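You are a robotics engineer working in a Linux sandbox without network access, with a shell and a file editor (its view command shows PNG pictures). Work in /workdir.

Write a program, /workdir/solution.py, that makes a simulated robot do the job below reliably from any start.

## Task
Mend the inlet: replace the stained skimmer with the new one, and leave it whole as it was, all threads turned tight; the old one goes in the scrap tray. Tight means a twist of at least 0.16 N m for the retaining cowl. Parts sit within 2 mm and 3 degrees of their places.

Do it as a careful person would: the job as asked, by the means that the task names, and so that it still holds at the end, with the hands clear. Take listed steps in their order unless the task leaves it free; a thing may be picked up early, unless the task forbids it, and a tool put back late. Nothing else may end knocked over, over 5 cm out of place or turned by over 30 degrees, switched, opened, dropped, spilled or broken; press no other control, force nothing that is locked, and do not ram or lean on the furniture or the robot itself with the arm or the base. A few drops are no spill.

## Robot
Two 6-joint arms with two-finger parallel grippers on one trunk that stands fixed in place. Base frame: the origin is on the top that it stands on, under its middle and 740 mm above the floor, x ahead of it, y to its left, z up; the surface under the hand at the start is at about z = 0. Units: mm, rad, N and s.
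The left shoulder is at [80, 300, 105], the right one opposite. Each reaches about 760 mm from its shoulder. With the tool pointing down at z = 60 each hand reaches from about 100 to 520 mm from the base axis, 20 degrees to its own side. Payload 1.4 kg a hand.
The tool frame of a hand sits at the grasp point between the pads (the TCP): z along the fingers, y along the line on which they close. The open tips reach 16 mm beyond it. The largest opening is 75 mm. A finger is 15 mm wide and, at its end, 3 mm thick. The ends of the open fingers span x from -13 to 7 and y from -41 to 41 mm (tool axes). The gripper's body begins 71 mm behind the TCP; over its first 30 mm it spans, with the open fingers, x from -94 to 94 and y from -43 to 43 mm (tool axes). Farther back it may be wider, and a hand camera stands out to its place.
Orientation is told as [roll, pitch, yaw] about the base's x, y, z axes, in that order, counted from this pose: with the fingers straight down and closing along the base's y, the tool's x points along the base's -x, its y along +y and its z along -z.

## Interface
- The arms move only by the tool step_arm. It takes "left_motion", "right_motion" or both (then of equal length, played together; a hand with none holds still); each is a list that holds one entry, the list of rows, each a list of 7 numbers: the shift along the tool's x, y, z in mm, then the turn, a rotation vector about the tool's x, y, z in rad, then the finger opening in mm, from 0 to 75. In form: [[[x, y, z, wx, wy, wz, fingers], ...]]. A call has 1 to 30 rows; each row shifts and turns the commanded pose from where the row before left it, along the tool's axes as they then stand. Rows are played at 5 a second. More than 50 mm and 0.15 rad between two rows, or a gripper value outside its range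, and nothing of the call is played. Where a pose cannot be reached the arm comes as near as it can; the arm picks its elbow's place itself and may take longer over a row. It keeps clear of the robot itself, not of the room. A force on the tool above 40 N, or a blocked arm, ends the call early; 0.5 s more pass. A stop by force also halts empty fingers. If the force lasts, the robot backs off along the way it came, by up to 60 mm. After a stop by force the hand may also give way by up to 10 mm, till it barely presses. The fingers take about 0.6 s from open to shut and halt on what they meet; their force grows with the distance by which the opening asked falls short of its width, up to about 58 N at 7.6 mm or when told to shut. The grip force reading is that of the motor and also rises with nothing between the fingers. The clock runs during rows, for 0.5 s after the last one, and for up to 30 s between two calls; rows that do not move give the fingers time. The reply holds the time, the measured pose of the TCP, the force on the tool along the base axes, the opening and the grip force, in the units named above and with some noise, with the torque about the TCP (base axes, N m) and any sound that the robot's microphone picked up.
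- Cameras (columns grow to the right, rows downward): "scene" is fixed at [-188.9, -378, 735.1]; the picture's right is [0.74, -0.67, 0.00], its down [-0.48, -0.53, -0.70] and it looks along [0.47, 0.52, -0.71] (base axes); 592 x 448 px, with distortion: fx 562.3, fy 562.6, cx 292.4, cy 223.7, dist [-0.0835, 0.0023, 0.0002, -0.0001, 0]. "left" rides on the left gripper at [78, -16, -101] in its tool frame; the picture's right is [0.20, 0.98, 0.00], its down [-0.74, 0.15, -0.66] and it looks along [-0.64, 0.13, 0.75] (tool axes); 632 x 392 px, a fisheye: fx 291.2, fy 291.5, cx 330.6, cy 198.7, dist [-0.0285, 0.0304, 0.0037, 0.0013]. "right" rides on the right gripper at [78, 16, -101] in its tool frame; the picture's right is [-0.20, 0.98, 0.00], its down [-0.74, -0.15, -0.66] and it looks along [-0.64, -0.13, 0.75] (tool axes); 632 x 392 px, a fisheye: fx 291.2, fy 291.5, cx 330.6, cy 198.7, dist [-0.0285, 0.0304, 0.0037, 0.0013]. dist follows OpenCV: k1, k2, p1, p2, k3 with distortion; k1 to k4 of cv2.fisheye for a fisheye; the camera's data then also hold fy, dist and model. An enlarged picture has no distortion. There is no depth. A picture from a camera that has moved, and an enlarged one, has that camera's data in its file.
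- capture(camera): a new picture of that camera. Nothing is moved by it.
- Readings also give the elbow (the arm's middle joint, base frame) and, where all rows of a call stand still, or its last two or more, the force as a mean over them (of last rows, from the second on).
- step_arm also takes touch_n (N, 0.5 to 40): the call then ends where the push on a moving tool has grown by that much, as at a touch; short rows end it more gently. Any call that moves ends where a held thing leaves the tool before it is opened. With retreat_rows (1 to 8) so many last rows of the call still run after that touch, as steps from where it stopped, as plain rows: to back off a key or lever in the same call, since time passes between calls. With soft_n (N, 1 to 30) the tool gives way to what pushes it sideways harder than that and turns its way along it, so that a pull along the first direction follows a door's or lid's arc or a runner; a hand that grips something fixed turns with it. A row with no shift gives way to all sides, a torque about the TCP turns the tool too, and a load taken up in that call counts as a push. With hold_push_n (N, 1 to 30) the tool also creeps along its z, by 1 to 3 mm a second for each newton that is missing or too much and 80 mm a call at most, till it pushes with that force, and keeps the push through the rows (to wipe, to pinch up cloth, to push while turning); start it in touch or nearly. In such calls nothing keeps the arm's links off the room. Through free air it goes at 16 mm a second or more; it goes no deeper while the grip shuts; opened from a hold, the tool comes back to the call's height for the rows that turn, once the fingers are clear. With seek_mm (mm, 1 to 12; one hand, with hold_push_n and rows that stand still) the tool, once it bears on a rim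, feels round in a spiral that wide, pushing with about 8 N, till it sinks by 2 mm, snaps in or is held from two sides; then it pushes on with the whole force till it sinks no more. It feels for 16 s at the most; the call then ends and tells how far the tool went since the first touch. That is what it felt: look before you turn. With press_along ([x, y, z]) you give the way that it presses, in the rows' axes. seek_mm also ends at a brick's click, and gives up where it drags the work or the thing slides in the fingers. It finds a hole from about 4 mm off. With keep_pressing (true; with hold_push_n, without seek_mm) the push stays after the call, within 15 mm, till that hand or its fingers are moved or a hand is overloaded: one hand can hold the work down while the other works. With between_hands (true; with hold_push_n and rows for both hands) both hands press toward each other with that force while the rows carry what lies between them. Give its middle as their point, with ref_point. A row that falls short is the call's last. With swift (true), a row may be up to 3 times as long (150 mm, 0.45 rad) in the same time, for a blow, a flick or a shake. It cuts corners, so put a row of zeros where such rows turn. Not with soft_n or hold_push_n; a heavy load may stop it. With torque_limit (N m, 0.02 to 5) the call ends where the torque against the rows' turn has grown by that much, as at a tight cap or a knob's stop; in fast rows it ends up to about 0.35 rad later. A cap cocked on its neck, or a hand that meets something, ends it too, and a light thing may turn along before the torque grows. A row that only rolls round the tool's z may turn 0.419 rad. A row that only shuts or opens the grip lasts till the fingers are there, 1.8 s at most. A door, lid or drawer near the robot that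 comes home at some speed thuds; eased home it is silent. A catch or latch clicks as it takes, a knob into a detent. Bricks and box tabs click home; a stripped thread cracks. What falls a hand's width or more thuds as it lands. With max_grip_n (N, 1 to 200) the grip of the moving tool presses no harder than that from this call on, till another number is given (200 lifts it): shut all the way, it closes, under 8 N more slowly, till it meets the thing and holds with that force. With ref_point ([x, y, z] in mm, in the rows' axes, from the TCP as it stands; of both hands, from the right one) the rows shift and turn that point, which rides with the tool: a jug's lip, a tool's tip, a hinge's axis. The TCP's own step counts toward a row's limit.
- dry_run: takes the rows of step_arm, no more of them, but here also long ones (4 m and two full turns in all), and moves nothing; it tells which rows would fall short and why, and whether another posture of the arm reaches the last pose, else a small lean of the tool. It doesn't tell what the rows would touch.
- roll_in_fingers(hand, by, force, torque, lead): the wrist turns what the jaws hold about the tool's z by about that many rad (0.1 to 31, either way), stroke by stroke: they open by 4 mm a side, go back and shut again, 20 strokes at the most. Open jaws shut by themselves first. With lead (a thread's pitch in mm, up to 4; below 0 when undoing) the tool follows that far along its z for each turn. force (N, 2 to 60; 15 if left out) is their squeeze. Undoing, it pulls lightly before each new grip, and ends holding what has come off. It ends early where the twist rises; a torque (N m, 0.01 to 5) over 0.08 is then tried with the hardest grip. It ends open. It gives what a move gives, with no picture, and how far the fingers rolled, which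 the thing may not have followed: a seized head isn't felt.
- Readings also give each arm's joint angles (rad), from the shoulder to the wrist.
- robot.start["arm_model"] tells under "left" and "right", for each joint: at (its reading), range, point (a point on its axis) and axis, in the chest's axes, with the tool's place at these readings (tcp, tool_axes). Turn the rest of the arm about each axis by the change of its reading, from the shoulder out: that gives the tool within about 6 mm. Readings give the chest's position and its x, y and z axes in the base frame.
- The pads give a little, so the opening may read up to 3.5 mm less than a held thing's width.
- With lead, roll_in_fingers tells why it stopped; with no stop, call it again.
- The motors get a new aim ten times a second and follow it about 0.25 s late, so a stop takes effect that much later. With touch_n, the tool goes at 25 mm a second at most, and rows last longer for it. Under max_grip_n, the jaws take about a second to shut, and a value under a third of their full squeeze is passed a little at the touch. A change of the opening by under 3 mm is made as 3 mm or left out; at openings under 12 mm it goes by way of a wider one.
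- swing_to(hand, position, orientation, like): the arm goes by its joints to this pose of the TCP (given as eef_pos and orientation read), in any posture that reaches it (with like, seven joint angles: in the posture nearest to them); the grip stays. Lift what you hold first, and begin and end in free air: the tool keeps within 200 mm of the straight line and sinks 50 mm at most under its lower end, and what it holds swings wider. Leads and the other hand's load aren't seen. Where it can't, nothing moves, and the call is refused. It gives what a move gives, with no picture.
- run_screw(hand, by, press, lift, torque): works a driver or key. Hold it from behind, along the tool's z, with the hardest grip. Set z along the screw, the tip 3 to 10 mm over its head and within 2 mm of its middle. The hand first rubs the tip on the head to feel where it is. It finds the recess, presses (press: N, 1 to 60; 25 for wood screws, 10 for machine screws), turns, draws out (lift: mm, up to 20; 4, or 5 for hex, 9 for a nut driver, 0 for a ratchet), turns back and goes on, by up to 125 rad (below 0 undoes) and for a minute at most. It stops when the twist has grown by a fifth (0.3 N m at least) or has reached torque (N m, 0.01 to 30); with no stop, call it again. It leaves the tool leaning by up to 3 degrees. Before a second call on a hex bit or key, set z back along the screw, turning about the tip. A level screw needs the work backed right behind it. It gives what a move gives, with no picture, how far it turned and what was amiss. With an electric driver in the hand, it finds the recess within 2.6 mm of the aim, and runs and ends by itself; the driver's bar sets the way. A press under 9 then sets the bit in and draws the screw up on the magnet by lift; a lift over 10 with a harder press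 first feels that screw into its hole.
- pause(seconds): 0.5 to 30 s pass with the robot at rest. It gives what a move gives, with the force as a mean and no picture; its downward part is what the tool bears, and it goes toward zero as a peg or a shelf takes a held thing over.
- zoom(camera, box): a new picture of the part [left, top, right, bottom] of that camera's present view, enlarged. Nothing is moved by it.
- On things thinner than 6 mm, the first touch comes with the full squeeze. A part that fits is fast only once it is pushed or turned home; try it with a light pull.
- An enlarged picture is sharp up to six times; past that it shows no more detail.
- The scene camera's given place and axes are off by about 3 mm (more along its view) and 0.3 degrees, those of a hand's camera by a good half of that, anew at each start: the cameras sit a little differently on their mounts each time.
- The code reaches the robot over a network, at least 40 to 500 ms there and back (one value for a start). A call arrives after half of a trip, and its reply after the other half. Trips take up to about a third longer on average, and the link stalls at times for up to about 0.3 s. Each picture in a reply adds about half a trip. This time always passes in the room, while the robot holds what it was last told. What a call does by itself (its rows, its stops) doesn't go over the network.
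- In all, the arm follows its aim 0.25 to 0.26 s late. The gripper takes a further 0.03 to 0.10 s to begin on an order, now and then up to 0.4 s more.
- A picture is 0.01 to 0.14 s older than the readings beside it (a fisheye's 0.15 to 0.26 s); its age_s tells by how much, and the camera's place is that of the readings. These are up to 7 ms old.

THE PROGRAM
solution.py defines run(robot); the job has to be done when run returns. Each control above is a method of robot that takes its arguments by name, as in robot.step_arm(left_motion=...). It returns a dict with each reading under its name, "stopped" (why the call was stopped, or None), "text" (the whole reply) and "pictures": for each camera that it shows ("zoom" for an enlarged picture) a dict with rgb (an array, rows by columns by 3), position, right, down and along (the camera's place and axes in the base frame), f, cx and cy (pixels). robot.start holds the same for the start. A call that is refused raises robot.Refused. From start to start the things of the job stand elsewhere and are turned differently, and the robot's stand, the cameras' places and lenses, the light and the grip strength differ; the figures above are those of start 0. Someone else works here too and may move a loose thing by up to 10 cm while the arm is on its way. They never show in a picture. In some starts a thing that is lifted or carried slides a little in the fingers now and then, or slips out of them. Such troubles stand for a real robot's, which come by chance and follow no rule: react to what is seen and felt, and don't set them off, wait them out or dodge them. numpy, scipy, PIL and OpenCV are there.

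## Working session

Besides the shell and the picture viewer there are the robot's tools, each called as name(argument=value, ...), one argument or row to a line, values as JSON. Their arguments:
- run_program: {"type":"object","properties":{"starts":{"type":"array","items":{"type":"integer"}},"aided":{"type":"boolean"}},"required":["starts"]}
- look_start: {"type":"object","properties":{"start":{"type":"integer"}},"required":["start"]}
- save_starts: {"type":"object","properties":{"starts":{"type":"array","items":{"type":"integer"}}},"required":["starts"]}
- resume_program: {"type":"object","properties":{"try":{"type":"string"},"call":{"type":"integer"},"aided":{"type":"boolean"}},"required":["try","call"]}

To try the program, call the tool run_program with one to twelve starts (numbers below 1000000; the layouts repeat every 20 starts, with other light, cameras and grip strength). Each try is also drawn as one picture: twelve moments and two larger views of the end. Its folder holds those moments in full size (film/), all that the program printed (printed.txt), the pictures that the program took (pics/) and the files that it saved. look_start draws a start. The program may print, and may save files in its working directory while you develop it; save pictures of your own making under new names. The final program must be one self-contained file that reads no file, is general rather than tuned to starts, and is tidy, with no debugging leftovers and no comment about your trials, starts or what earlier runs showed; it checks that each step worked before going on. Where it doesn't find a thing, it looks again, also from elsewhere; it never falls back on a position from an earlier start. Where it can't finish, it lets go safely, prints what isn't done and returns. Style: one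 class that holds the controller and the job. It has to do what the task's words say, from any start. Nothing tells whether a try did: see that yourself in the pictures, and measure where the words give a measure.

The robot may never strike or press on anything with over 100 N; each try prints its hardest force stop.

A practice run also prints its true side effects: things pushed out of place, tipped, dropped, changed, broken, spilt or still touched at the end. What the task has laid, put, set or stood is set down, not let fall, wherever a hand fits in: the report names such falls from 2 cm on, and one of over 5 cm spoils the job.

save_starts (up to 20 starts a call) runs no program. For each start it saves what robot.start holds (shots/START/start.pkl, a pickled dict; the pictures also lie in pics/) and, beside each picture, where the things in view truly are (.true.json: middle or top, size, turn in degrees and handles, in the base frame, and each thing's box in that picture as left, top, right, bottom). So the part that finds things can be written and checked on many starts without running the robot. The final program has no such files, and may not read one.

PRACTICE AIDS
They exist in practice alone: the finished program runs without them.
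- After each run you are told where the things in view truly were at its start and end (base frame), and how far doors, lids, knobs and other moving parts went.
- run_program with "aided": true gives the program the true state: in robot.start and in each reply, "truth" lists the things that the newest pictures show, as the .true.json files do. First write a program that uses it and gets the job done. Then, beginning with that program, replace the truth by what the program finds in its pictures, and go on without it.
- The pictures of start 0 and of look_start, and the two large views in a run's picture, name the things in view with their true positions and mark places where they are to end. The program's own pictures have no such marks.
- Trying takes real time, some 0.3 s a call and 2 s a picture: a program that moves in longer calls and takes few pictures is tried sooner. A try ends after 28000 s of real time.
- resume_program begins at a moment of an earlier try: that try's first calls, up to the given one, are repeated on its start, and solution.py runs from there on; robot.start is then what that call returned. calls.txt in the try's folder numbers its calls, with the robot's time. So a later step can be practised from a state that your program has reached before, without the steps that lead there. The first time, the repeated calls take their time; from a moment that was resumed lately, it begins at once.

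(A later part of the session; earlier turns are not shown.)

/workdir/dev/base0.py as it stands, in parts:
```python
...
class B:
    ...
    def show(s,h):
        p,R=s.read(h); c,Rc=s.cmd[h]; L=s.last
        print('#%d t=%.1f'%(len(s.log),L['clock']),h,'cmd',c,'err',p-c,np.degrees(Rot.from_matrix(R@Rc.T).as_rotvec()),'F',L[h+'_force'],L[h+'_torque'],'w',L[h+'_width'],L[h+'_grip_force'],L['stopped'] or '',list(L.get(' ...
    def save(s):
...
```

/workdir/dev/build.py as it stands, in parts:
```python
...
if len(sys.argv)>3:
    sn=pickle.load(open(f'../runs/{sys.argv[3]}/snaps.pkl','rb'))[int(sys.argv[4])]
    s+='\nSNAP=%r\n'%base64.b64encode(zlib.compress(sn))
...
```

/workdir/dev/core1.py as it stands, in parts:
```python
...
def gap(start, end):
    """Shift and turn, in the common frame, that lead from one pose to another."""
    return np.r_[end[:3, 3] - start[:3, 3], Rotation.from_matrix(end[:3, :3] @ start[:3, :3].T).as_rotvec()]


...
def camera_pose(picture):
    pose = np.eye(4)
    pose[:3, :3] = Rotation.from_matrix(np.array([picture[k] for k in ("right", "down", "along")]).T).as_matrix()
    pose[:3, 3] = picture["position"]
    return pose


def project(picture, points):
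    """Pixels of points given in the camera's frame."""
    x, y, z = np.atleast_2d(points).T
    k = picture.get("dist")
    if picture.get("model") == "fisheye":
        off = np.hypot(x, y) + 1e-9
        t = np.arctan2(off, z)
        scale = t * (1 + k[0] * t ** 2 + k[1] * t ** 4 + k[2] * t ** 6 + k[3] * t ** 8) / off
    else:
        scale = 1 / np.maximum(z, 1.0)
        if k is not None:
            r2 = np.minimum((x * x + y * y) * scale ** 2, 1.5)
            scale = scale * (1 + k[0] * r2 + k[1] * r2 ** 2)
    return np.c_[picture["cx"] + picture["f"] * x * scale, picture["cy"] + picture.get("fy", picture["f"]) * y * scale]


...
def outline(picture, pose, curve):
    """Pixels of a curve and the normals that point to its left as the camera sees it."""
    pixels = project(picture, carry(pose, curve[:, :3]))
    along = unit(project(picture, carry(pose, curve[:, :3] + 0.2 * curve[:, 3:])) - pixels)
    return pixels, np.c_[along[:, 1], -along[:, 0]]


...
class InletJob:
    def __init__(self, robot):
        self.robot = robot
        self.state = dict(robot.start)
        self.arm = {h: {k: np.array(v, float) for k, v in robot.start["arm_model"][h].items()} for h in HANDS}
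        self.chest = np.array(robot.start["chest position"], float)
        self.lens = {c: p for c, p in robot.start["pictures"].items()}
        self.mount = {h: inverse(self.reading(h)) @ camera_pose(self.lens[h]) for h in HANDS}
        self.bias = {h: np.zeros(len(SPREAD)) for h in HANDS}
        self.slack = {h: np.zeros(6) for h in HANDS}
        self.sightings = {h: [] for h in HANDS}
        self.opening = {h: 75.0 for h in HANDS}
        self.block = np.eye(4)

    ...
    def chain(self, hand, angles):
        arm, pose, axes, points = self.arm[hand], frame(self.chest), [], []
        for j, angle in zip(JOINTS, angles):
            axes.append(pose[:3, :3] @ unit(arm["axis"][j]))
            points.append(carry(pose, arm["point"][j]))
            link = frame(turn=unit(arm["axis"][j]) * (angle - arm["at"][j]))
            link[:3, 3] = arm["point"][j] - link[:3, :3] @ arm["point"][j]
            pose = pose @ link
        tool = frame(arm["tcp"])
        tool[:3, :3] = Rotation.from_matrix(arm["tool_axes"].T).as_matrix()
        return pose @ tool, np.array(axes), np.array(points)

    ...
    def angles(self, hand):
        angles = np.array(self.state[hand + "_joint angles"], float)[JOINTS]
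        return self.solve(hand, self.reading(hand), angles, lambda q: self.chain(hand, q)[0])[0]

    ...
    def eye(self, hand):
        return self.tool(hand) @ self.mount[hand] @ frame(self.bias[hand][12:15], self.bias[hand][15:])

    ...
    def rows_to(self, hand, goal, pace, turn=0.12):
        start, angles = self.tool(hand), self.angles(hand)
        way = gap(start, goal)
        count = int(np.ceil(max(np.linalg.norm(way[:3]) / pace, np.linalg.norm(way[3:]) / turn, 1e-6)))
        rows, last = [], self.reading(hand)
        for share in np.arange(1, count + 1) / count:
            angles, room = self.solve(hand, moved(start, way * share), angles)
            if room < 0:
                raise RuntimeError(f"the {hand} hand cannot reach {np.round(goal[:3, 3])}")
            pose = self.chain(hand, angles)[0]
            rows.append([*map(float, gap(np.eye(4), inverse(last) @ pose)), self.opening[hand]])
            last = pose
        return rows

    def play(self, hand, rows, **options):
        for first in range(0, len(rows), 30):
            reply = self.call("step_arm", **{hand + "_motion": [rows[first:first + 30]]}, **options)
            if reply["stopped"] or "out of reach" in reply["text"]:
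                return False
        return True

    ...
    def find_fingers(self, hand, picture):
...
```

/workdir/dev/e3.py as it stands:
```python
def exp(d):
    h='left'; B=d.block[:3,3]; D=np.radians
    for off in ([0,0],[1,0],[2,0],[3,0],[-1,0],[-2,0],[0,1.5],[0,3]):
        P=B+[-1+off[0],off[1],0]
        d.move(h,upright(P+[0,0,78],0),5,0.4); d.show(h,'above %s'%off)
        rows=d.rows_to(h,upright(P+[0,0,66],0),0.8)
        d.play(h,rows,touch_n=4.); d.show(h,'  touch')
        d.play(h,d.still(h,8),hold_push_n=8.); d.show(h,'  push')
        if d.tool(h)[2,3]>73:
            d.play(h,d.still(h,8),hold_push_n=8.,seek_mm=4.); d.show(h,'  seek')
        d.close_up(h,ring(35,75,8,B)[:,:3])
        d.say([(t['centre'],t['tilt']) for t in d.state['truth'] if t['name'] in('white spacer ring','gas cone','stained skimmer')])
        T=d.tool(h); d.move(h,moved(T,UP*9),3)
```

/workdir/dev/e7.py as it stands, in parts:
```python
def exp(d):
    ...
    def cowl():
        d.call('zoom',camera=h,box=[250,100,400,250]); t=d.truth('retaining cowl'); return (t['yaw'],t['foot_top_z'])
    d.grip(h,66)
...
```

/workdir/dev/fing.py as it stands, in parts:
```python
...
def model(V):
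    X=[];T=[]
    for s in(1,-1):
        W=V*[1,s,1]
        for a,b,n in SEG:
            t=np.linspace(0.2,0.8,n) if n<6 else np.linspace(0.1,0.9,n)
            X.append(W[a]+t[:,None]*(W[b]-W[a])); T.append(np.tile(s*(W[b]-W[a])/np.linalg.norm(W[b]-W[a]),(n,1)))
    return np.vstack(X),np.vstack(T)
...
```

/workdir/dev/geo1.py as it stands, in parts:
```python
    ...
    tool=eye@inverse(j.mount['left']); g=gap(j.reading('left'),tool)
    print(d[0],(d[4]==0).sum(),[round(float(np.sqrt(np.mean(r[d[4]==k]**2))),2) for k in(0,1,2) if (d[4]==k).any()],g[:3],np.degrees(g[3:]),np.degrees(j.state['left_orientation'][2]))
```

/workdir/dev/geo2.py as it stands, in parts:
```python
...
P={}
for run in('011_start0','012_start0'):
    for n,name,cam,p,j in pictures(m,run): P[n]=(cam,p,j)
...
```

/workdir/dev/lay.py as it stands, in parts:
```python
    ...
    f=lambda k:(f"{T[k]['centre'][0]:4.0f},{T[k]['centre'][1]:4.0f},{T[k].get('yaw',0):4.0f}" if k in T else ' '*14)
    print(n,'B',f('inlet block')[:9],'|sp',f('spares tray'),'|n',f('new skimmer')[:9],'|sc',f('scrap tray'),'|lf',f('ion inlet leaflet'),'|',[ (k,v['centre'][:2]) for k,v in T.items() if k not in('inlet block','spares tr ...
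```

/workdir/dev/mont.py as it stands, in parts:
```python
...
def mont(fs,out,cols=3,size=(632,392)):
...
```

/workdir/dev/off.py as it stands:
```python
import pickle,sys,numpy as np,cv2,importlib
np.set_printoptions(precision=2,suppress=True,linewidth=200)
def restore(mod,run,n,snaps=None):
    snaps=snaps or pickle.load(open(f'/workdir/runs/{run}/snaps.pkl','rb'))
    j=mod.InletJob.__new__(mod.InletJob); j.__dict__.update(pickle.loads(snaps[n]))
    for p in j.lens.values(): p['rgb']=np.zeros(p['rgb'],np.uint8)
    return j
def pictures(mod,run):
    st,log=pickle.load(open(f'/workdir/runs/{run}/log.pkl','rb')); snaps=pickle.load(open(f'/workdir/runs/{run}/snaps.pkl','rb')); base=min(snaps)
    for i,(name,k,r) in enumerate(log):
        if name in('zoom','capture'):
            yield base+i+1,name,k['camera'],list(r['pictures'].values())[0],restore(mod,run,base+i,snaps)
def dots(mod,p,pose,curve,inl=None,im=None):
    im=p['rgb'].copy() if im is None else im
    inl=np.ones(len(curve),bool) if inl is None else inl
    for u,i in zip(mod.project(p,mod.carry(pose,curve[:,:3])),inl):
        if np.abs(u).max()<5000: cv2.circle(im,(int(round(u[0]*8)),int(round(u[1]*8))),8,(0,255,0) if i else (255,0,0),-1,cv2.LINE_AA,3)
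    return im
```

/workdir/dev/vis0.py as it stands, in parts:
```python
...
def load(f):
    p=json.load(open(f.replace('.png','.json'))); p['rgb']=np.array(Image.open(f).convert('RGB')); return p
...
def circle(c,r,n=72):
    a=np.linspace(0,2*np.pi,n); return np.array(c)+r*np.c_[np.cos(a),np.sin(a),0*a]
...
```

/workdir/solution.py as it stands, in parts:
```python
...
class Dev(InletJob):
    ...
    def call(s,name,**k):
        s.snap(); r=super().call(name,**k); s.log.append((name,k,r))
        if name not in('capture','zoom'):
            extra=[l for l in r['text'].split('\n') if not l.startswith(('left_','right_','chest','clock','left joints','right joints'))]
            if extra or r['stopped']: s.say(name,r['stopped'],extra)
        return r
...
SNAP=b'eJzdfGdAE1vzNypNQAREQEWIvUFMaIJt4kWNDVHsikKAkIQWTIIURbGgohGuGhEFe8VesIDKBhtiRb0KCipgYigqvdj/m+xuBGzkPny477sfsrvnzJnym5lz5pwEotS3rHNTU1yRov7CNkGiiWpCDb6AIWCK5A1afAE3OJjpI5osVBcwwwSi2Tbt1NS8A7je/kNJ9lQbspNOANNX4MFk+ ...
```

View /workdir/pics/m.png

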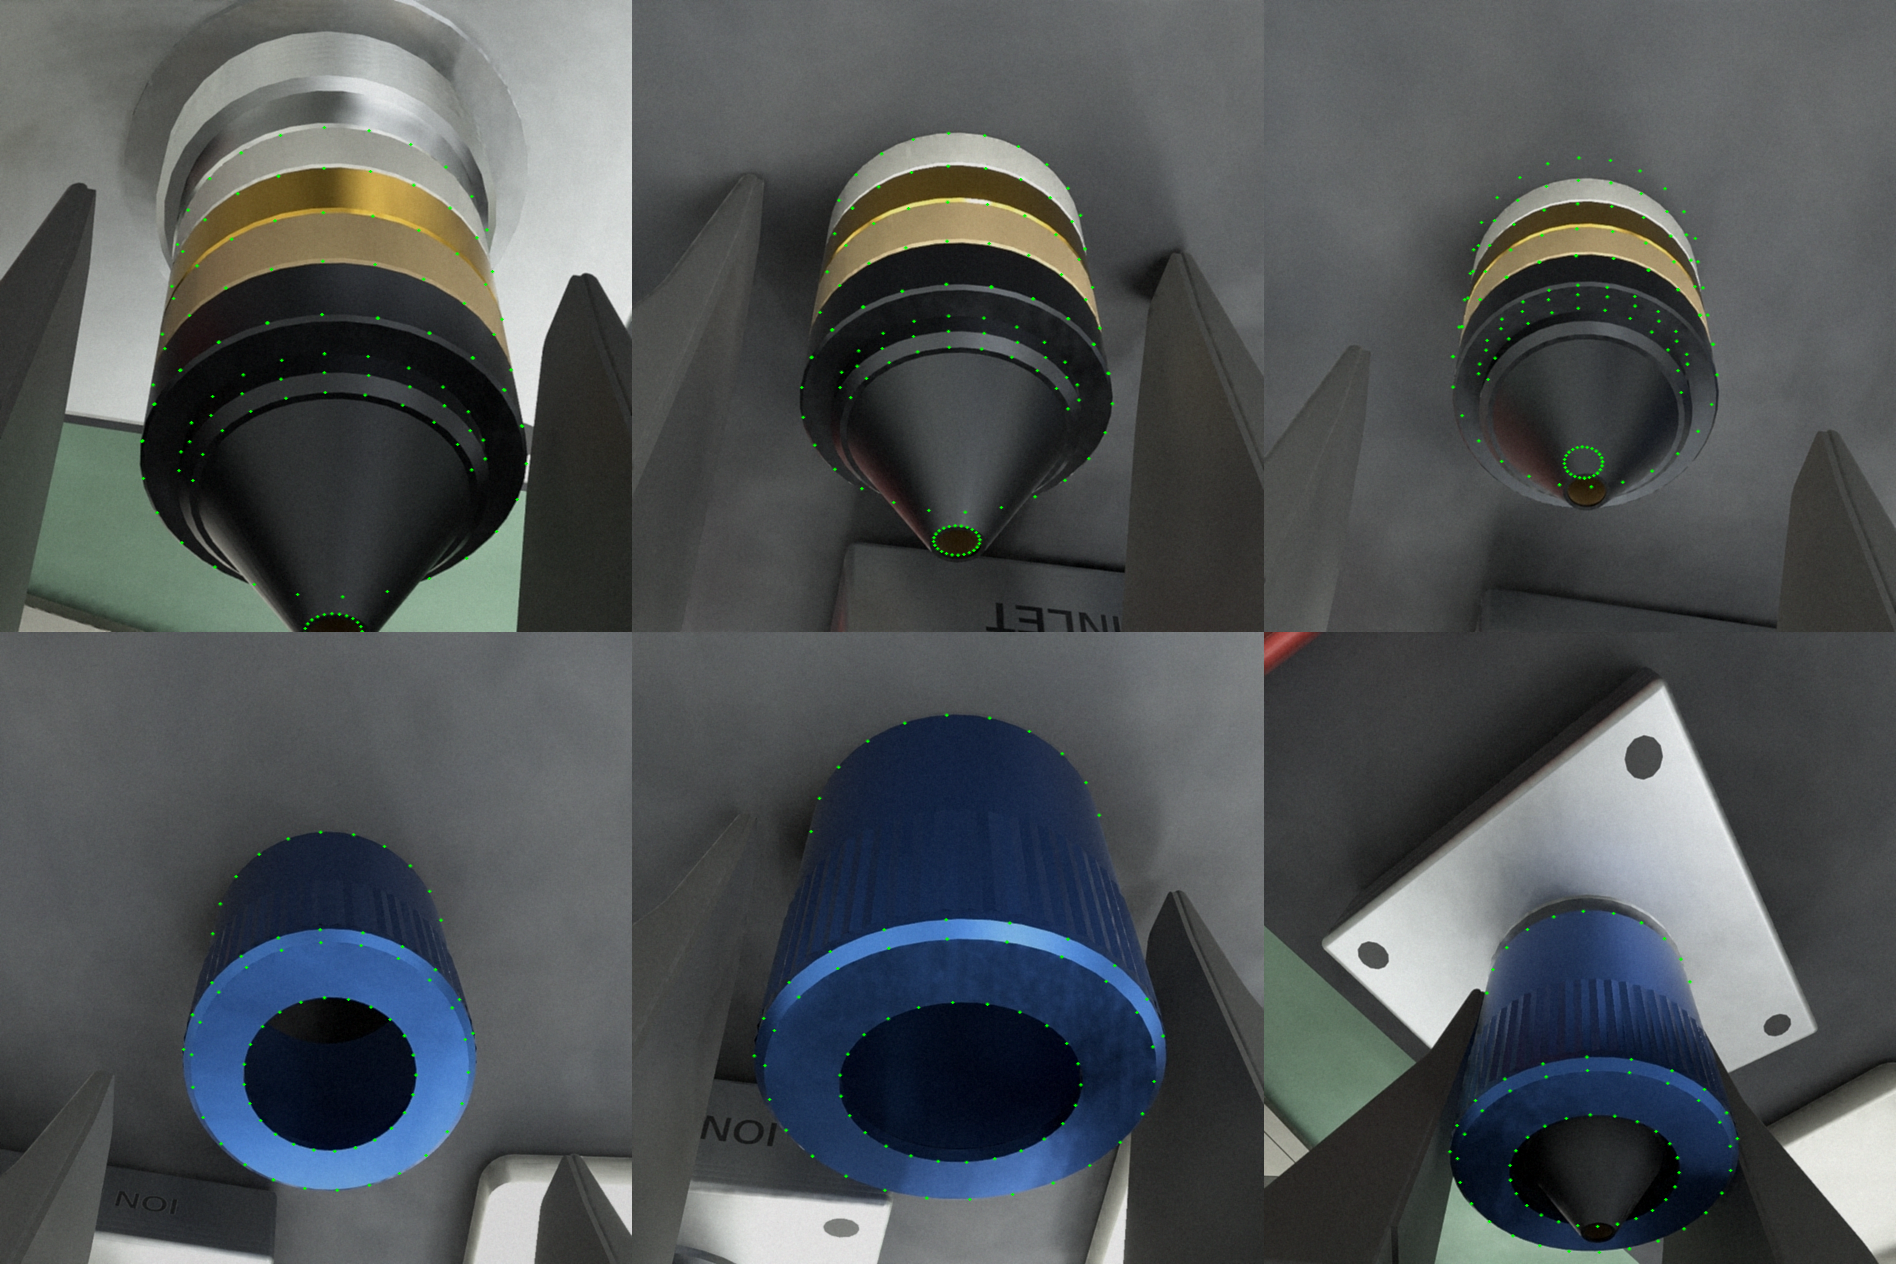

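```bash
cd /workdir/dev; cat > core2.py <<'E'
"""Replaces the stained skimmer of an ion inlet.

The left hand unscrews the cowl and sets it and the parts above the skimmer aside, the right hand takes
the stained skimmer to the scrap tray, and the left hand builds the inlet up again on the new skimmer.
Things are found by laying models of their edges on the pictures. Each arm learns its joint errors from
views of the inlet block. Lengths are in mm, and a part's pose is that of the middle of its foot.
"""
import cv2
import numpy as np
from scipy.ndimage import map_coordinates
from scipy.optimize import least_squares
from scipy.spatial.transform import Rotation

UP = np.array([0.0, 0.0, 1.0])
DOWN = np.diag([-1.0, 1.0, -1.0])
SIDE = {"left": 1, "right": -1}
JOINTS = [0, 1, 3, 4, 5, 6]
WRIST = 3
# Likely size of an arm's errors: joint offsets, sag per N m, shift and turn of the camera on its mount.
ARM_SPREAD = np.r_[np.radians([1.5, 1.5, 1.5, 2.5, 2.5, 2.5, 0.15, 0.3, 0.6]), [0.3] * 3, np.radians([0.25] * 3)]

# A finger in tool axes, y counted from its pad: the outline that the camera sees, and its tip and root.
FINGER_OUTLINE = np.array([[6.1, 7.1, -10.7], [6.1, 2.6, 14.8], [5.4, 1.1, 16.0],
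                           [4.2, 0.2, 16.0], [-5.8, -0.2, 14.8], [-31.0, 0.6, -13.9]])
FINGER_TIP = np.array([[7, 0, 16], [7, 4, 16], [-7, 4, 16], [-7, 0, 16]], float)
FINGER_ROOT = np.array([[7, 0, -71], [7, 32, -71], [-85, 32, -71], [-85, 0, -71]], float)
GRIPPER_BODY = np.array([[x, y, -71] for x in np.linspace(-94, 100, 9) for y in (-43, 0, 43)], float)
TIPS = 16.0

BLOCK, SPARES, SCRAP = "inlet block", "spares tray", "scrap tray"
COWL, UPPER, OLD, NEW = "retaining cowl", "stack of rings and cones", "stained skimmer", "new skimmer"
BLOCK_TOP, TRAY_FLOOR, TRAY_RIM = 32.0, 4.0, 16.0
THREAD_PITCH, THREAD_LENGTH = 1.5, 4.5
LIGHT, BLUE, RED = range(3)
NEAR, ALL, FAR = 1, 0, -1
# Round edges: radius, height, the side that shows, the picture layer, and the sign of its step inward (0: either).
SKIMMER_RINGS = [(19, 0, NEAR, LIGHT, 0), (18.8, 8.7, ALL, LIGHT, 0), (15.1, 9, NEAR, LIGHT, 0), (15.1, 11.6, NEAR, LIGHT, 0),
                 (13.85, 12.8, ALL, LIGHT, 0), (10.05, 12.9, ALL, LIGHT, 0), (0.8, 21.9, ALL, LIGHT, 0)]
UPPER_RINGS = [(19.1, 0, NEAR, LIGHT, 0), (19, 8.8, NEAR, BLUE, -1), (19, 17.9, NEAR, LIGHT, 0), (19, 26.8, NEAR, BLUE, 1),
               (19, 26.8, NEAR, LIGHT, -1), (19, 35.4, NEAR, LIGHT, 0), (15.1, 38.8, NEAR, LIGHT, 0), (2.5, 55.7, ALL, LIGHT, 0)]
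COWL_RINGS = [(27, 0, NEAR, BLUE, 1), (26.75, 55.6, NEAR, LIGHT, 0), (26.1, 56.4, FAR, BLUE, 1),
              (25.2, 57, NEAR, LIGHT, 0), (15.7, 57, ALL, LIGHT, 0)]
# Tiers are (radius, top) of cylinders that enclose a part; seat is the height of its foot on the block.
PARTS = {
    COWL: dict(rings=COWL_RINGS, tiers=[(27, 57)], seat=36.0, grasp=22.0),
    UPPER: dict(rings=UPPER_RINGS, tiers=[(19, 40), (10, 56)], seat=53.0, grasp=17.5),
    OLD: dict(rings=SKIMMER_RINGS, tiers=[(19, 13), (8, 22)], seat=44.0, grasp=18.0),
    NEW: dict(rings=SKIMMER_RINGS, tiers=[(19, 13), (8, 22)], seat=44.0, grasp=17.5),
}
BOSS_TIERS = [(27, 36), (22, 44), (15, 48)]


# ---- poses

def frame(place=(0, 0, 0), turn=(0, 0, 0)):
    pose = np.eye(4)
    pose[:3, :3] = cv2.Rodrigues(np.array(turn, float))[0]
    pose[:3, 3] = place
    return pose


def upright(place, yaw):
    pose = frame(place, UP * yaw)
    pose[:3, :3] = pose[:3, :3] @ DOWN
    return pose


def inverse(pose):
    back = np.eye(4)
    back[:3, :3] = pose[:3, :3].T
    back[:3, 3] = -pose[:3, :3].T @ pose[:3, 3]
    return back


def carry(pose, points):
    return np.asarray(points, float) @ pose[:3, :3].T + pose[:3, 3]


def gap(start, end):
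    """Shift and turn, in the common frame, that lead from one pose to another."""
    return np.r_[end[:3, 3] - start[:3, 3], Rotation.from_matrix(end[:3, :3] @ start[:3, :3].T).as_rotvec()]


def moved(pose, shift, turn=(0, 0, 0)):
    out = frame(pose[:3, 3] + shift, turn)
    out[:3, :3] = out[:3, :3] @ pose[:3, :3]
    return out


def heading(pose):
    return np.arctan2(-pose[0, 1], pose[1, 1])


def tilt(pose):
    return np.arccos(min(1.0, abs(pose[2, 2])))


def wrap(angle, period=2 * np.pi):
    return (angle + period / 2) % period - period / 2


def unit(vectors):
    return vectors / np.maximum(np.linalg.norm(vectors, axis=-1, keepdims=True), 1e-9)


def steps(reach, step):
    count = int(round(reach / step))
    return np.arange(-count, count + 1) * step


def grid(*axes):
    return np.stack(np.meshgrid(*axes), -1).reshape(-1, len(axes))


# ---- edge models: rows of point, tangent, picture layer, sign of the step to the tangent's left, weight

def ring(radius, height, count, centre=(0, 0), mark=(LIGHT, 1, 1)):
    a = np.linspace(0, 2 * np.pi, count, endpoint=False)
    return np.c_[centre[0] + radius * np.cos(a), centre[1] + radius * np.sin(a), np.full(count, float(height)),
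                 -np.sin(a), np.cos(a), np.zeros(count), np.tile(mark, (count, 1))]


def line(start, end, count, margin, mark):
    start, end = np.array(start, float), np.array(end, float)
    share = np.linspace(margin, 1 - margin, count)[:, None]
    return np.c_[start + share * (end - start), np.tile([*unit(end - start), *mark], (count, 1))]


def rectangle(half, height, count, mark):
    corners = np.c_[np.array([[1, 1], [-1, 1], [-1, -1], [1, -1]]) * half, [height] * 4]
    return np.vstack([line(a, b, count, 0.08, mark) for a, b in zip(corners, np.roll(corners, -1, 0))])


def edges_of(name, eye):
    """The edges of a thing that show from the point eye, both in the thing's own frame."""
    if name == BLOCK:
        holes = [ring(3.8, BLOCK_TOP, 14, centre, (LIGHT, -1, 1)) for centre in grid([-40, 40], [-40, 40])]
        return np.vstack(holes + [rectangle([50, 50], BLOCK_TOP - 1.3, 18, (LIGHT, 1, 0.15))])
    if name in (SPARES, SCRAP):
        return rectangle([65, 55], TRAY_RIM - 2, 16, (LIGHT if name == SPARES else RED, 1, 0.3))
    pieces = []
    for radius, height, side, layer, sign in PARTS[name]["rings"]:
        curve = ring(radius, height, int(np.clip(2.5 * radius, 10, 48)), mark=(layer, sign, 1))
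        facing = (unit(curve[:, :2]) * unit(eye[:2] - curve[:, :2])).sum(1)
        pieces.append(curve[side * facing >= 0.2 * abs(side)])
    return np.vstack(pieces)


def behind_cylinder(eye, points, foot, radius, height):
    levels = foot[2] + np.linspace(0, height, 12)[:, None]
    share = (levels - points[:, 2]) / (eye[2] - points[:, 2])
    crossing = points[:, :2] + share[..., None] * (eye[:2] - points[:, :2])
    return ((share > 0) & (np.linalg.norm(crossing - foot[:2], axis=-1) < radius)).any(0)


# ---- pictures

def camera_pose(picture):
    pose = frame(picture["position"])
    pose[:3, :3] = Rotation.from_matrix(np.array([picture[k] for k in ("right", "down", "along")]).T).as_matrix()
    return pose


def project(picture, points):
    """Pixels of points given in the camera's frame."""
    x, y, z = np.moveaxis(points, -1, 0)
    k = picture.get("dist")
    if picture.get("model") == "fisheye":
        off = np.hypot(x, y) + 1e-9
        angle = np.arctan2(off, z)
        square = angle * angle
        scale = angle * (1 + square * (k[0] + square * (k[1] + square * (k[2] + square * k[3])))) / off
    else:
        scale = 1 / np.maximum(z, 1.0)
        if k is not None:
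            square = np.minimum((x * x + y * y) * scale * scale, 1.5)
            scale = scale * (1 + square * (k[0] + square * k[1]))
    return np.stack([picture["cx"] + picture["f"] * x * scale, picture["cy"] + picture.get("fy", picture["f"]) * y * scale], -1)


def as_view(picture, eye):
    """A picture with its camera's pose, its layers and a mask of the pixels that may be used."""
    red, green, blue = np.log(np.moveaxis(picture["rgb"], -1, 0).astype(np.float32) + 15)
    return dict(picture, eye=eye, layers=np.stack([blue, blue - red, red - green]),
                free=np.pad(np.ones(np.array(blue.shape) - 6, np.uint8), 3))


def blurred(view, blur):
    return np.stack([cv2.GaussianBlur(layer, (0, 0), blur) for layer in view["layers"]])


def pixel_index(view, pixels):
    height, width = view["free"].shape
    pixels = np.clip(np.rint(pixels), 0, [width - 1, height - 1]).astype(int)
    return pixels[..., 1] * width + pixels[..., 0]


def outline(view, pose, curve):
    """Pixels of a curve and the normals that point to its left as the camera sees it."""
    pose = inverse(view["eye"]) @ pose
    pixels = project(view, carry(pose, curve[:, :3]))
    along = unit(project(view, carry(pose, curve[:, :3] + 0.2 * curve[:, 3:6])) - pixels)
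    return pixels, np.c_[along[:, 1], -along[:, 0]]


def pixels_per_mm(view, pose):
    return view["f"] / np.linalg.norm(pose[:3, 3] + 20 * UP - view["eye"][:3, 3])


def sweep(view, model, poses, shifts, grain):
    """For each pose the shift that lays the model best on edges, as (score, pose), the best first."""
    blur = max(0.8, 0.6 * grain * pixels_per_mm(view, poses[len(poses) // 2]))
    down, right = (slope.reshape(-1) for slope in np.gradient(blurred(view, blur), axis=(1, 2)) * (view["free"] * blur / 0.07))
    back, rated = inverse(view["eye"]), []
    for pose in poses:
        curve = model(pose)
        normals = outline(view, pose, curve)[1]
        points = carry(back @ pose, curve[:, :3])[None] + (shifts @ back[:3, :3].T)[:, None]
        index = pixel_index(view, project(view, points)) + curve[:, 6].astype(int) * view["free"].size
        slope = right[index] * normals[:, 0] + down[index] * normals[:, 1]
        score = np.tanh(np.where(curve[:, 7] == 0, np.abs(slope), slope * curve[:, 7])).mean(1)
        rated.append((score.max(), moved(pose, shifts[score.argmax()])))
    return sorted(rated, key=lambda item: -item[0])


def find_edges(layers, curve, pixels, normals, reach):
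    """For each point of a curve the steepest fitting edge along its normal, and whether there is one."""
    offsets = steps(reach, 0.5)
    at = pixels[:, None] + offsets[:, None] * normals[:, None]
    profile = map_coordinates(layers, [curve[:, 6:7] + 0 * offsets, at[..., 1], at[..., 0]], order=1, mode="nearest")
    slope = 2 * np.gradient(profile, axis=1)
    slope = np.where(curve[:, 7:8] == 0, np.abs(slope), slope * curve[:, 7:8])
    best, peak = slope.argmax(1), slope.max(1)
    weight = np.clip(slope - 0.5 * peak[:, None], 0, None) * (np.abs(offsets - offsets[best, None]) < 2.1)
    offset = (weight * offsets).sum(1) / (weight.sum(1) + 1e-9)
    return pixels + offset[:, None] * normals, (peak > 0.03) & (best > 0) & (best < len(offsets) - 1)


def fit_edges(view, curve, pose, spread, reaches):
    """Fits a curve's pose to edges. Gives the pose, the share of the curve that lies on edges, and the covariance."""
    curve = curve[view["free"].ravel()[pixel_index(view, outline(view, pose, curve)[0])] > 0]
    if len(curve) < 20:
        return pose, 0.0, None
    layers, back, x = blurred(view, 0.9), inverse(view["eye"]), np.zeros(6)

    def posed(v):
        return pose @ frame(v[:3] * spread[:3], v[3:] * spread[3:])

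    def misses(v):
        return ((project(view, carry(back @ posed(v), curve[:, :3])) - edges) * normals).sum(1)

    for number, reach in enumerate(reaches, 1):
        pixels, normals = outline(view, posed(x), curve)
        edges, good = find_edges(layers, curve, pixels, normals, max(reach, 3.0))
        weight = good * (curve[:, 8] if number == len(reaches) else 1.0) / max(0.6, reach / 5)
        fit = least_squares(lambda v: np.r_[misses(v) * weight, v], x, loss="soft_l1", max_nfev=20)
        x = fit.x
    on_edge = good & (np.abs(misses(x)) * np.sqrt(curve[:, 8]) < 1.5)
    return posed(x), on_edge.mean(), np.linalg.pinv(fit.jac.T @ fit.jac) * np.outer(spread, spread)


def spot(view, model, guess, reach, grain, spread, swing=0.0, axis=UP):
    """Fits a model that lies within reach of a guess, and may be turned by swing about one of its axes."""
    pose, size = guess, np.linalg.norm(model(guess)[:, :3], axis=1).mean()
    along = unit(guess[:3, 3] + 20 * UP - view["eye"][:3, 3])
    across = unit(np.cross(along, view["eye"][:3, 1]))
    axes = np.array([across, np.cross(along, across), along])
    for step, span, turn in ((grain, reach, swing), (grain / 3, 1.4 * grain, min(swing, grain / size))):
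        shifts = grid(steps(span, step), steps(span, step), steps(4.0 * grain, 4.0 * step)) @ axes
        poses = [pose @ frame(turn=np.multiply(axis, angle)) for angle in steps(turn, 1.5 * step / size)]
        pose = sweep(view, model, poses, shifts, step)[0][1]
    reaches = np.array([1.2, 0.6, 0.3, 0.0] if grain > 1 else [0.4, 0.0]) * grain * pixels_per_mm(view, pose)
    return fit_edges(view, model(pose), pose, np.array(spread, float), reaches)
E
cat > t1.py <<'E'
from off import *
import core1 as m1, core2 as m, mont, time
from core2 import *
P={}
for run in('011_start0','012_start0'):
    for n,name,cam,p,j in pictures(m1,run): P[n]=(cam,p,j)
def mk(n):
    cam,p,j=P[n]; v=as_view(p,j.eye(cam))
    for side in(1,-1):
        pts=np.vstack([(FINGER_TIP+[0,0,2])*(1-t)+FINGER_ROOT*t for t in np.linspace(0,1,8)])
        pts=(pts+[0,j.state[cam+'_width']/2,0])*[1,side,1]
        px=project(v,carry(inverse(j.mount[cam]),pts))
        cv2.fillConvexPoly(v['free'],cv2.convexHull(np.clip(px,-3000,3000).astype(np.int32)),0)
    return v
ims=[]
cases=[(110,UPPER,[171,-53,0]),(178,UPPER,[171,-53,0]),(180,UPPER,[171,-53,0]),(185,UPPER,[171,-53,0]),(187,UPPER,[171,-54,0]),(197,UPPER,[290,-9,53]),(199,UPPER,[290,-9,53]),(201,UPPER,[290,-9,53]),
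(204,COWL,[171,40,0]),(208,COWL,[171,40,0]),(210,COWL,[171,42,0]),(233,COWL,[290,-10,40]),
(116,NEW,[265,184,4]),(154,NEW,[265,184,4]),(159,NEW,[265,184,4]),(161,NEW,[265,184,4]),(172,NEW,[290,-10,44]),(174,NEW,[290,-10,44]),(176,NEW,[290,-10,44]),
(125,OLD,[290,-10,44]),(138,OLD,[290,-10,44]),(140,OLD,[290,-10,44]),(148,OLD,[272,-166,4]),(150,OLD,[272,-166,4])]
for n,name,c in cases:
    v=mk(n); model=lambda pose:edges_of(name,carry(inverse(pose),v['eye'][:3,3])); t=time.time()
    pose,q,cov=spot(v,model,frame(c),8,1.0,[2,2,2,.03,.03,1e-4]); dt=time.time()-t
    q2=spot(v,model,frame(np.add(c,[22,25,0])),6,1.0,[2,2,2,.03,.03,1e-4])[1]
    print(n,name[:8],pose[:3,3]-c,np.degrees(gap(np.eye(4),pose)[3:5]),'q %.2f wrong %.2f  %.2fs'%(q,q2,dt))
    im=v['rgb'].copy(); im[v['free']==0]//=2
    ims.append(dots(m,v,inverse(v['eye'])@pose,model(pose),im=im))
mont.mont(ims,'/workdir/pics/m.png',6,(330,330))
E
python3 t1.py
```

```text
110 stack of [-1.06 -0.92  2.23] [-0.56  0.3 ] q 0.64 wrong 0.18  0.20s
178 stack of [ 0.4  -1.04  1.98] [-0.66  0.48] q 0.73 wrong 0.11  0.10s
180 stack of [ 0.85 -0.79  0.98] [-0.52  0.67] q 0.71 wrong 0.13  0.16s
185 stack of [ 0.22 -0.98  2.37] [-0.56 -0.09] q 0.64 wrong 0.15  0.13s
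187 stack of [ 0.55 -0.59  1.34] [-0.6   0.43] q 0.68 wrong 0.16  0.10s
197 stack of [-1.15 -0.9  -0.78] [-0.37  0.29] q 0.72 wrong 0.11  0.09s
199 stack of [-0.75 -0.69 -0.31] [-0.52  0.22] q 0.69 wrong 0.17  0.10s
201 stack of [-1.41 -0.8   1.41] [-0.39 -0.05] q 0.67 wrong 0.12  0.08s
204 retainin [-1.59 -0.43 -0.59] [-0.13 -0.  ] q 0.87 wrong 0.24  0.08s
208 retainin [-1.08 -0.54 -0.2 ] [-0.25  0.02] q 0.94 wrong 0.19  0.09s
210 retainin [-1.39 -1.03 -0.25] [-0.1   0.02] q 0.97 wrong 0.14  0.09s
233 retainin [-1.87 -0.17  0.39] [-0.69 -0.03] q 0.98 wrong 0.22  0.08s
116 new skim [-1.46  1.12 -2.55] [0.47 0.59] q 0.75 wrong 0.17  0.09s
154 new skim [-1.31  1.17 -2.19] [0.19 0.61] q 0.76 wrong 0.07  0.10s
159 new skim [-1.48  0.56 -1.93] [0.19 0.67] q 0.80 wrong 0.12  0.09s
161 new skim [-1.42  0.69 -2.  ] [0.33 0.65] q 0.76 wrong 0.17  0.11s
172 new skim [-0.24  0.45 -0.64] [-0.3   0.25] q 0.76 wrong 0.24  0.10s
174 new skim [-0.11  0.54  0.15] [-0.28  0.33] q 0.75 wrong 0.14  0.09s
176 new skim [-0.19  0.9  -0.84] [0.17 0.09] q 0.76 wrong 0.16  0.09s
125 stained  [ 0.4  -0.76  1.05] [0.24 0.23] q 0.84 wrong 0.12  0.08s
138 stained  [-0.43  0.31  0.56] [0.27 0.32] q 0.82 wrong 0.18  0.08s
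140 stained  [-0.02  0.19  0.8 ] [0.23 0.13] q 0.83 wrong 0.12  0.10s
148 stained  [ 1.66 -0.18 -0.54] [-0.39  0.25] q 0.78 wrong 0.21  0.09s
150 stained  [ 1.33 -1.23  0.53] [ 1.25 -1.57] q 0.86 wrong 0.16  0.08s
```

```bash
cd /workdir/dev; cat >> core2.py <<'E'


class InletJob:
    def __init__(self, robot):
        self.robot = robot
        self.state = dict(robot.start)
        self.lens = dict(robot.start["pictures"])
        self.chest = np.array(robot.start["chest position"], float)
        self.arm = {hand: {key: np.array(robot.start["arm_model"][hand][key], float)
                           for key in ("at", "range", "point", "axis", "tcp", "tool_axes")} for hand in SIDE}
        self.mount = {hand: inverse(self.reading(hand)) @ camera_pose(self.lens[hand]) for hand in SIDE}
        self.errors = {hand: np.zeros(len(ARM_SPREAD)) for hand in SIDE}
        self.opening = {hand: 75.0 for hand in SIDE}
        self.wrist_reserve = 0.04
        self.poses = {}
        self.built = {name: PARTS[name]["seat"] for name in (OLD, UPPER, COWL)}
        self.held = {}

    # ---- the arms as they truly stand

    def reading(self, hand):
        pose = frame(self.state[hand + "_eef_pos"])
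        pose[:3, :3] = Rotation.from_euler("xyz", self.state[hand + "_orientation"]).as_matrix() @ DOWN
        return pose

    def chain(self, hand, angles):
        """The tool's pose at these joint angles, with each joint's axis and a point on it."""
        arm, pose, axes, points = self.arm[hand], frame(self.chest), [], []
        for joint, angle in zip(JOINTS, angles):
            axis, point = unit(arm["axis"][joint]), arm["point"][joint]
            axes.append(pose[:3, :3] @ axis)
            points.append(carry(pose, point))
            link = frame(turn=axis * (angle - arm["at"][joint]))
            link[:3, 3] = point - link[:3, :3] @ point
            pose = pose @ link
        tool = frame(arm["tcp"])
        tool[:3, :3] = unit(arm["tool_axes"]).T
        return pose @ tool, np.array(axes), np.array(points)

    def true_pose(self, hand, angles, errors):
        tool, axes, points = self.chain(hand, angles)
        masses = np.array([1.2, 1.0, 0.7, 0.9])
        centres = np.array([(points[1] + points[2]) / 2, (points[2] + points[3]) / 2, points[4], points[5] + 60 * tool[:3, 2]])
        angles = angles + errors[:6]
        for joint in (1, 2, 3):
            moment = masses[joint - 1:] @ (centres[joint - 1:] - points[joint])
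            angles[joint] += errors[5 + joint] * np.cross(moment, -9.81e-3 * UP) @ axes[joint]
        return self.chain(hand, angles)[0]

    def solve(self, hand, goal, angles=None, as_read=False):
        """Joint angles for a pose and their least room to a limit. At the wrist's limit the tool leans instead."""
        arm = self.arm[hand]
        low, high = arm["range"][JOINTS].T
        highest = np.inf if as_read else high[WRIST] - self.wrist_reserve
        if angles is None:
            angles = np.r_[self.bearing(hand, goal[:3, 3]) * arm["axis"][0, 2], arm["at"][JOINTS[1:5]], 0.0]
        for _ in range(40):
            tool, axes, points = self.chain(hand, angles)
            miss = gap(tool if as_read else self.true_pose(hand, angles, self.errors[hand]), goal) * np.repeat([1, 200], 3)
            slope = np.vstack([np.cross(axes, tool[:3, 3] - points).T, 200 * axes.T])
            step = np.linalg.solve(slope.T @ slope + np.eye(6), slope.T @ miss)
            if angles[WRIST] + step[WRIST] > highest:
                miss -= slope[:, WRIST] * (highest - angles[WRIST])
                slope[:3, WRIST] = 0
                step = np.linalg.solve(slope.T @ slope + np.eye(6), slope.T @ miss)
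                step[WRIST] = highest - angles[WRIST]
            angles = angles + step / max(1.0, np.abs(step).max() / 0.35)
            if np.abs(step).max() < 2e-4:
                return angles, np.delete(np.minimum(angles - low, high - angles), WRIST).min()
        return angles, -1.0

    def bearing(self, hand, place):
        way = place - self.chest - self.arm[hand]["point"][0]
        return np.arctan2(way[1], way[0])

    def angles(self, hand):
        rounded = np.array(self.state[hand + "_joint angles"], float)[JOINTS]
        return self.solve(hand, self.reading(hand), rounded, as_read=True)[0]

    def tool(self, hand):
        return self.true_pose(hand, self.angles(hand), self.errors[hand])

    def camera(self, hand, errors):
        return self.mount[hand] @ frame(errors[9:12], errors[12:])

    def yaw(self, hand, pose):
        """A pose's yaw, counted so that it has no jump within the hand's range."""
        middle = -0.85 * SIDE[hand]
        return middle + wrap(heading(pose) - middle)

    # ---- what is where

    def where(self, name):
        if name in self.built:
            return self.poses[BLOCK] @ frame(UP * self.built[name])
        if name in self.held:
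            hand, grip = self.held[name]
            return self.tool(hand) @ grip
        return self.poses[name]

    def ground(self, place):
        """The height of what lies under a place."""
        for name, half, height in ((BLOCK, (50, 50), BLOCK_TOP), (SPARES, (60, 50), TRAY_FLOOR), (SCRAP, (60, 50), TRAY_FLOOR)):
            if name in self.poses and (np.abs(carry(inverse(self.poses[name]), [*place[:2], 0])[:2]) < half).all():
                return height
        return 0.0

    def obstacles(self, but=None):
        """Upright prisms, each a pose, the half sides of a rectangle, a radius round that, and the height of the top."""
        block = self.poses[BLOCK]
        prisms = [(block, (50, 50), 0, BLOCK_TOP)] + [(block, (0, 0), radius, top) for radius, top in BOSS_TIERS]
        for name in (*self.built, *self.poses):
            if name in PARTS and name != but and name not in self.held:
                pose = self.where(name)
                prisms += [(pose, (0, 0), radius, pose[2, 3] + top) for radius, top in PARTS[name]["tiers"]]
            elif name in (SPARES, SCRAP):
                for x, y, half in ((61, 0, (4, 55)), (-61, 0, (4, 55)), (0, 51, (65, 4)), (0, -51, (65, 4))):
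                    prisms.append((self.poses[name] @ frame([x, y, 0]), half, 0, TRAY_RIM))
        return prisms

    def hull(self, hand, opening):
        """Points on the outside of the gripper and of what it holds, in tool axes."""
        finger = np.vstack([FINGER_TIP + share * (FINGER_ROOT - FINGER_TIP) for share in (0, 0.06, 0.13, 0.25, 0.4, 0.6, 0.8, 1)])
        finger = finger + [0, opening / 2, 0]
        points = [finger, finger * [1, -1, 1], GRIPPER_BODY]
        for name, (holder, grip) in self.held.items():
            if holder == hand:
                points += [carry(grip, ring(share * PARTS[name]["tiers"][0][0], 0, 16)[:, :3]) for share in (0.4, 1)]
        return np.vstack(points)

    @staticmethod
    def distances(points, prisms):
        """How far each point is beside each prism, and how far above its top."""
        beside, above = [], []
        for pose, half, radius, top in prisms:
            out = np.abs(carry(inverse(pose), points)[:, :2]) - half
            beside.append(np.linalg.norm(np.maximum(out, 0), axis=1) + np.minimum(out.max(1), 0) - radius)
            above.append(points[:, 2] - top)
        return np.array(beside), np.array(above)

    def clearance(self, points, but=None):
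        trunk = [(frame(), (0, 0), 52, 70), (frame(), (0, 0), 35, 1000)]
        return np.maximum(*self.distances(points, self.obstacles(but) + trunk)).min()

    def choose_yaw(self, hand, places, opening, but=None, wish=None):
        """The yaw with the most room for the open hand at these places, and its merit in mm of clearance."""
        wish = self.yaw(hand, self.tool(hand)) if wish is None else wish
        hull, rated = self.hull(hand, opening)[:-32 if but in self.held else None], []
        for yaw in self.bearing(hand, places[0]) + steps(1.75, 0.175):
            merit = min(14.0, *(self.clearance(carry(upright(place, yaw), hull), but) for place in places))
            for place in places:
                angles, room = self.solve(hand, upright(place, yaw))
                merit -= 100 * max(0.0, 0.15 - room) + 60 * tilt(self.true_pose(hand, angles, self.errors[hand]))
            rated.append((merit - abs(yaw - wish), yaw, merit))
        return max(rated)[1:]

    # ---- moving

    def call(self, name, **arguments):
        reply = getattr(self.robot, name)(**arguments)
        self.state.update(reply)
        return reply

    def play(self, hand, rows, **options):
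        """Plays rows. Tells whether all were played, and notices the loss of what the hand holds."""
        whole = True
        for first in range(0, len(rows), 30):
            reply = self.call("step_arm", **{hand + "_motion": [rows[first:first + 30]]}, **options)
            if "out of reach" in reply["text"]:
                self.wrist_reserve = min(0.16, self.wrist_reserve + 0.03)
            if reply["stopped"] or "out of reach" in reply["text"]:
                whole = False
                break
        for name, (holder, _) in list(self.held.items()):
            if holder == hand and self.state[hand + "_width"] < 2 * PARTS[name]["tiers"][0][0] - 12:
                self.lose(name)
        return whole

    def lose(self, name):
        foot = self.where(name)[:3, 3]
        del self.held[name]
        self.poses[name] = frame([*foot[:2], self.ground(foot)])
        raise RuntimeError(f"the {name} slipped out of the fingers")

    def still(self, hand, count):
        return [[0.0] * 6 + [self.opening[hand]]] * count

    def rows_through(self, hand, poses):
        rows, angles, last = [], self.angles(hand), self.reading(hand)
        for goal in poses:
            angles, room = self.solve(hand, goal, angles)
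            if room < 0:
                raise RuntimeError(f"the {hand} hand cannot reach {np.round(goal[:3, 3])}")
            pose = self.chain(hand, angles)[0]
            step = gap(np.eye(4), inverse(last) @ pose)
            count = int(max(np.linalg.norm(step[:3]) / 48, np.linalg.norm(step[3:]) / 0.148)) + 1
            rows += [[*map(float, step / count), self.opening[hand]]] * count
            last = pose
        return rows

    def between(self, hand, start, goal, pace):
        """Poses on the straight way to a goal, at most pace apart."""
        swing = self.yaw(hand, goal) - self.yaw(hand, start)
        way = gap(start, moved(goal, 0, -UP * swing))
        count = int(max(np.linalg.norm(way[:3]) / pace, np.hypot(swing, np.linalg.norm(way[3:])) / 0.13)) + 1
        return [moved(moved(start, way[:3] * share, way[3:] * share), 0, UP * swing * share)
                for share in np.arange(1, count + 1) / count]

    def rows_to(self, hand, goal, pace):
        return self.rows_through(hand, self.between(hand, self.tool(hand), goal, pace))

    def move(self, hand, goal, pace=20.0, within=None):
        """Goes straight to a pose, and then corrects for the joints' friction till it is within so many mm."""
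        if not any(self.play(hand, self.rows_to(hand, goal, pace) + self.still(hand, 1)) for _ in range(3)):
            raise RuntimeError(f"the {hand} hand does not get to {np.round(goal[:3, 3])}")
        goal = self.true_pose(hand, self.solve(hand, goal, self.angles(hand))[0], self.errors[hand])
        for _ in range(5 if within else 0):
            miss = gap(self.tool(hand), goal)
            if np.linalg.norm(miss[:3]) < within and np.linalg.norm(miss[3:]) < 0.012 * within + 0.004:
                break
            self.play(hand, self.rows_to(hand, moved(self.tool(hand), 0.8 * miss[:3], 0.8 * miss[3:]), pace) + self.still(hand, 1))

    def safe_height(self, hand, pose, margin):
        points = carry(pose, self.hull(hand, max(self.opening[hand], self.state[hand + "_width"])))
        beside, above = self.distances(points, self.obstacles())
        return pose[2, 3] + margin - min(points[:, 2].min(), above[beside < margin].min(initial=np.inf))

    def travel(self, hand, goal, within=None):
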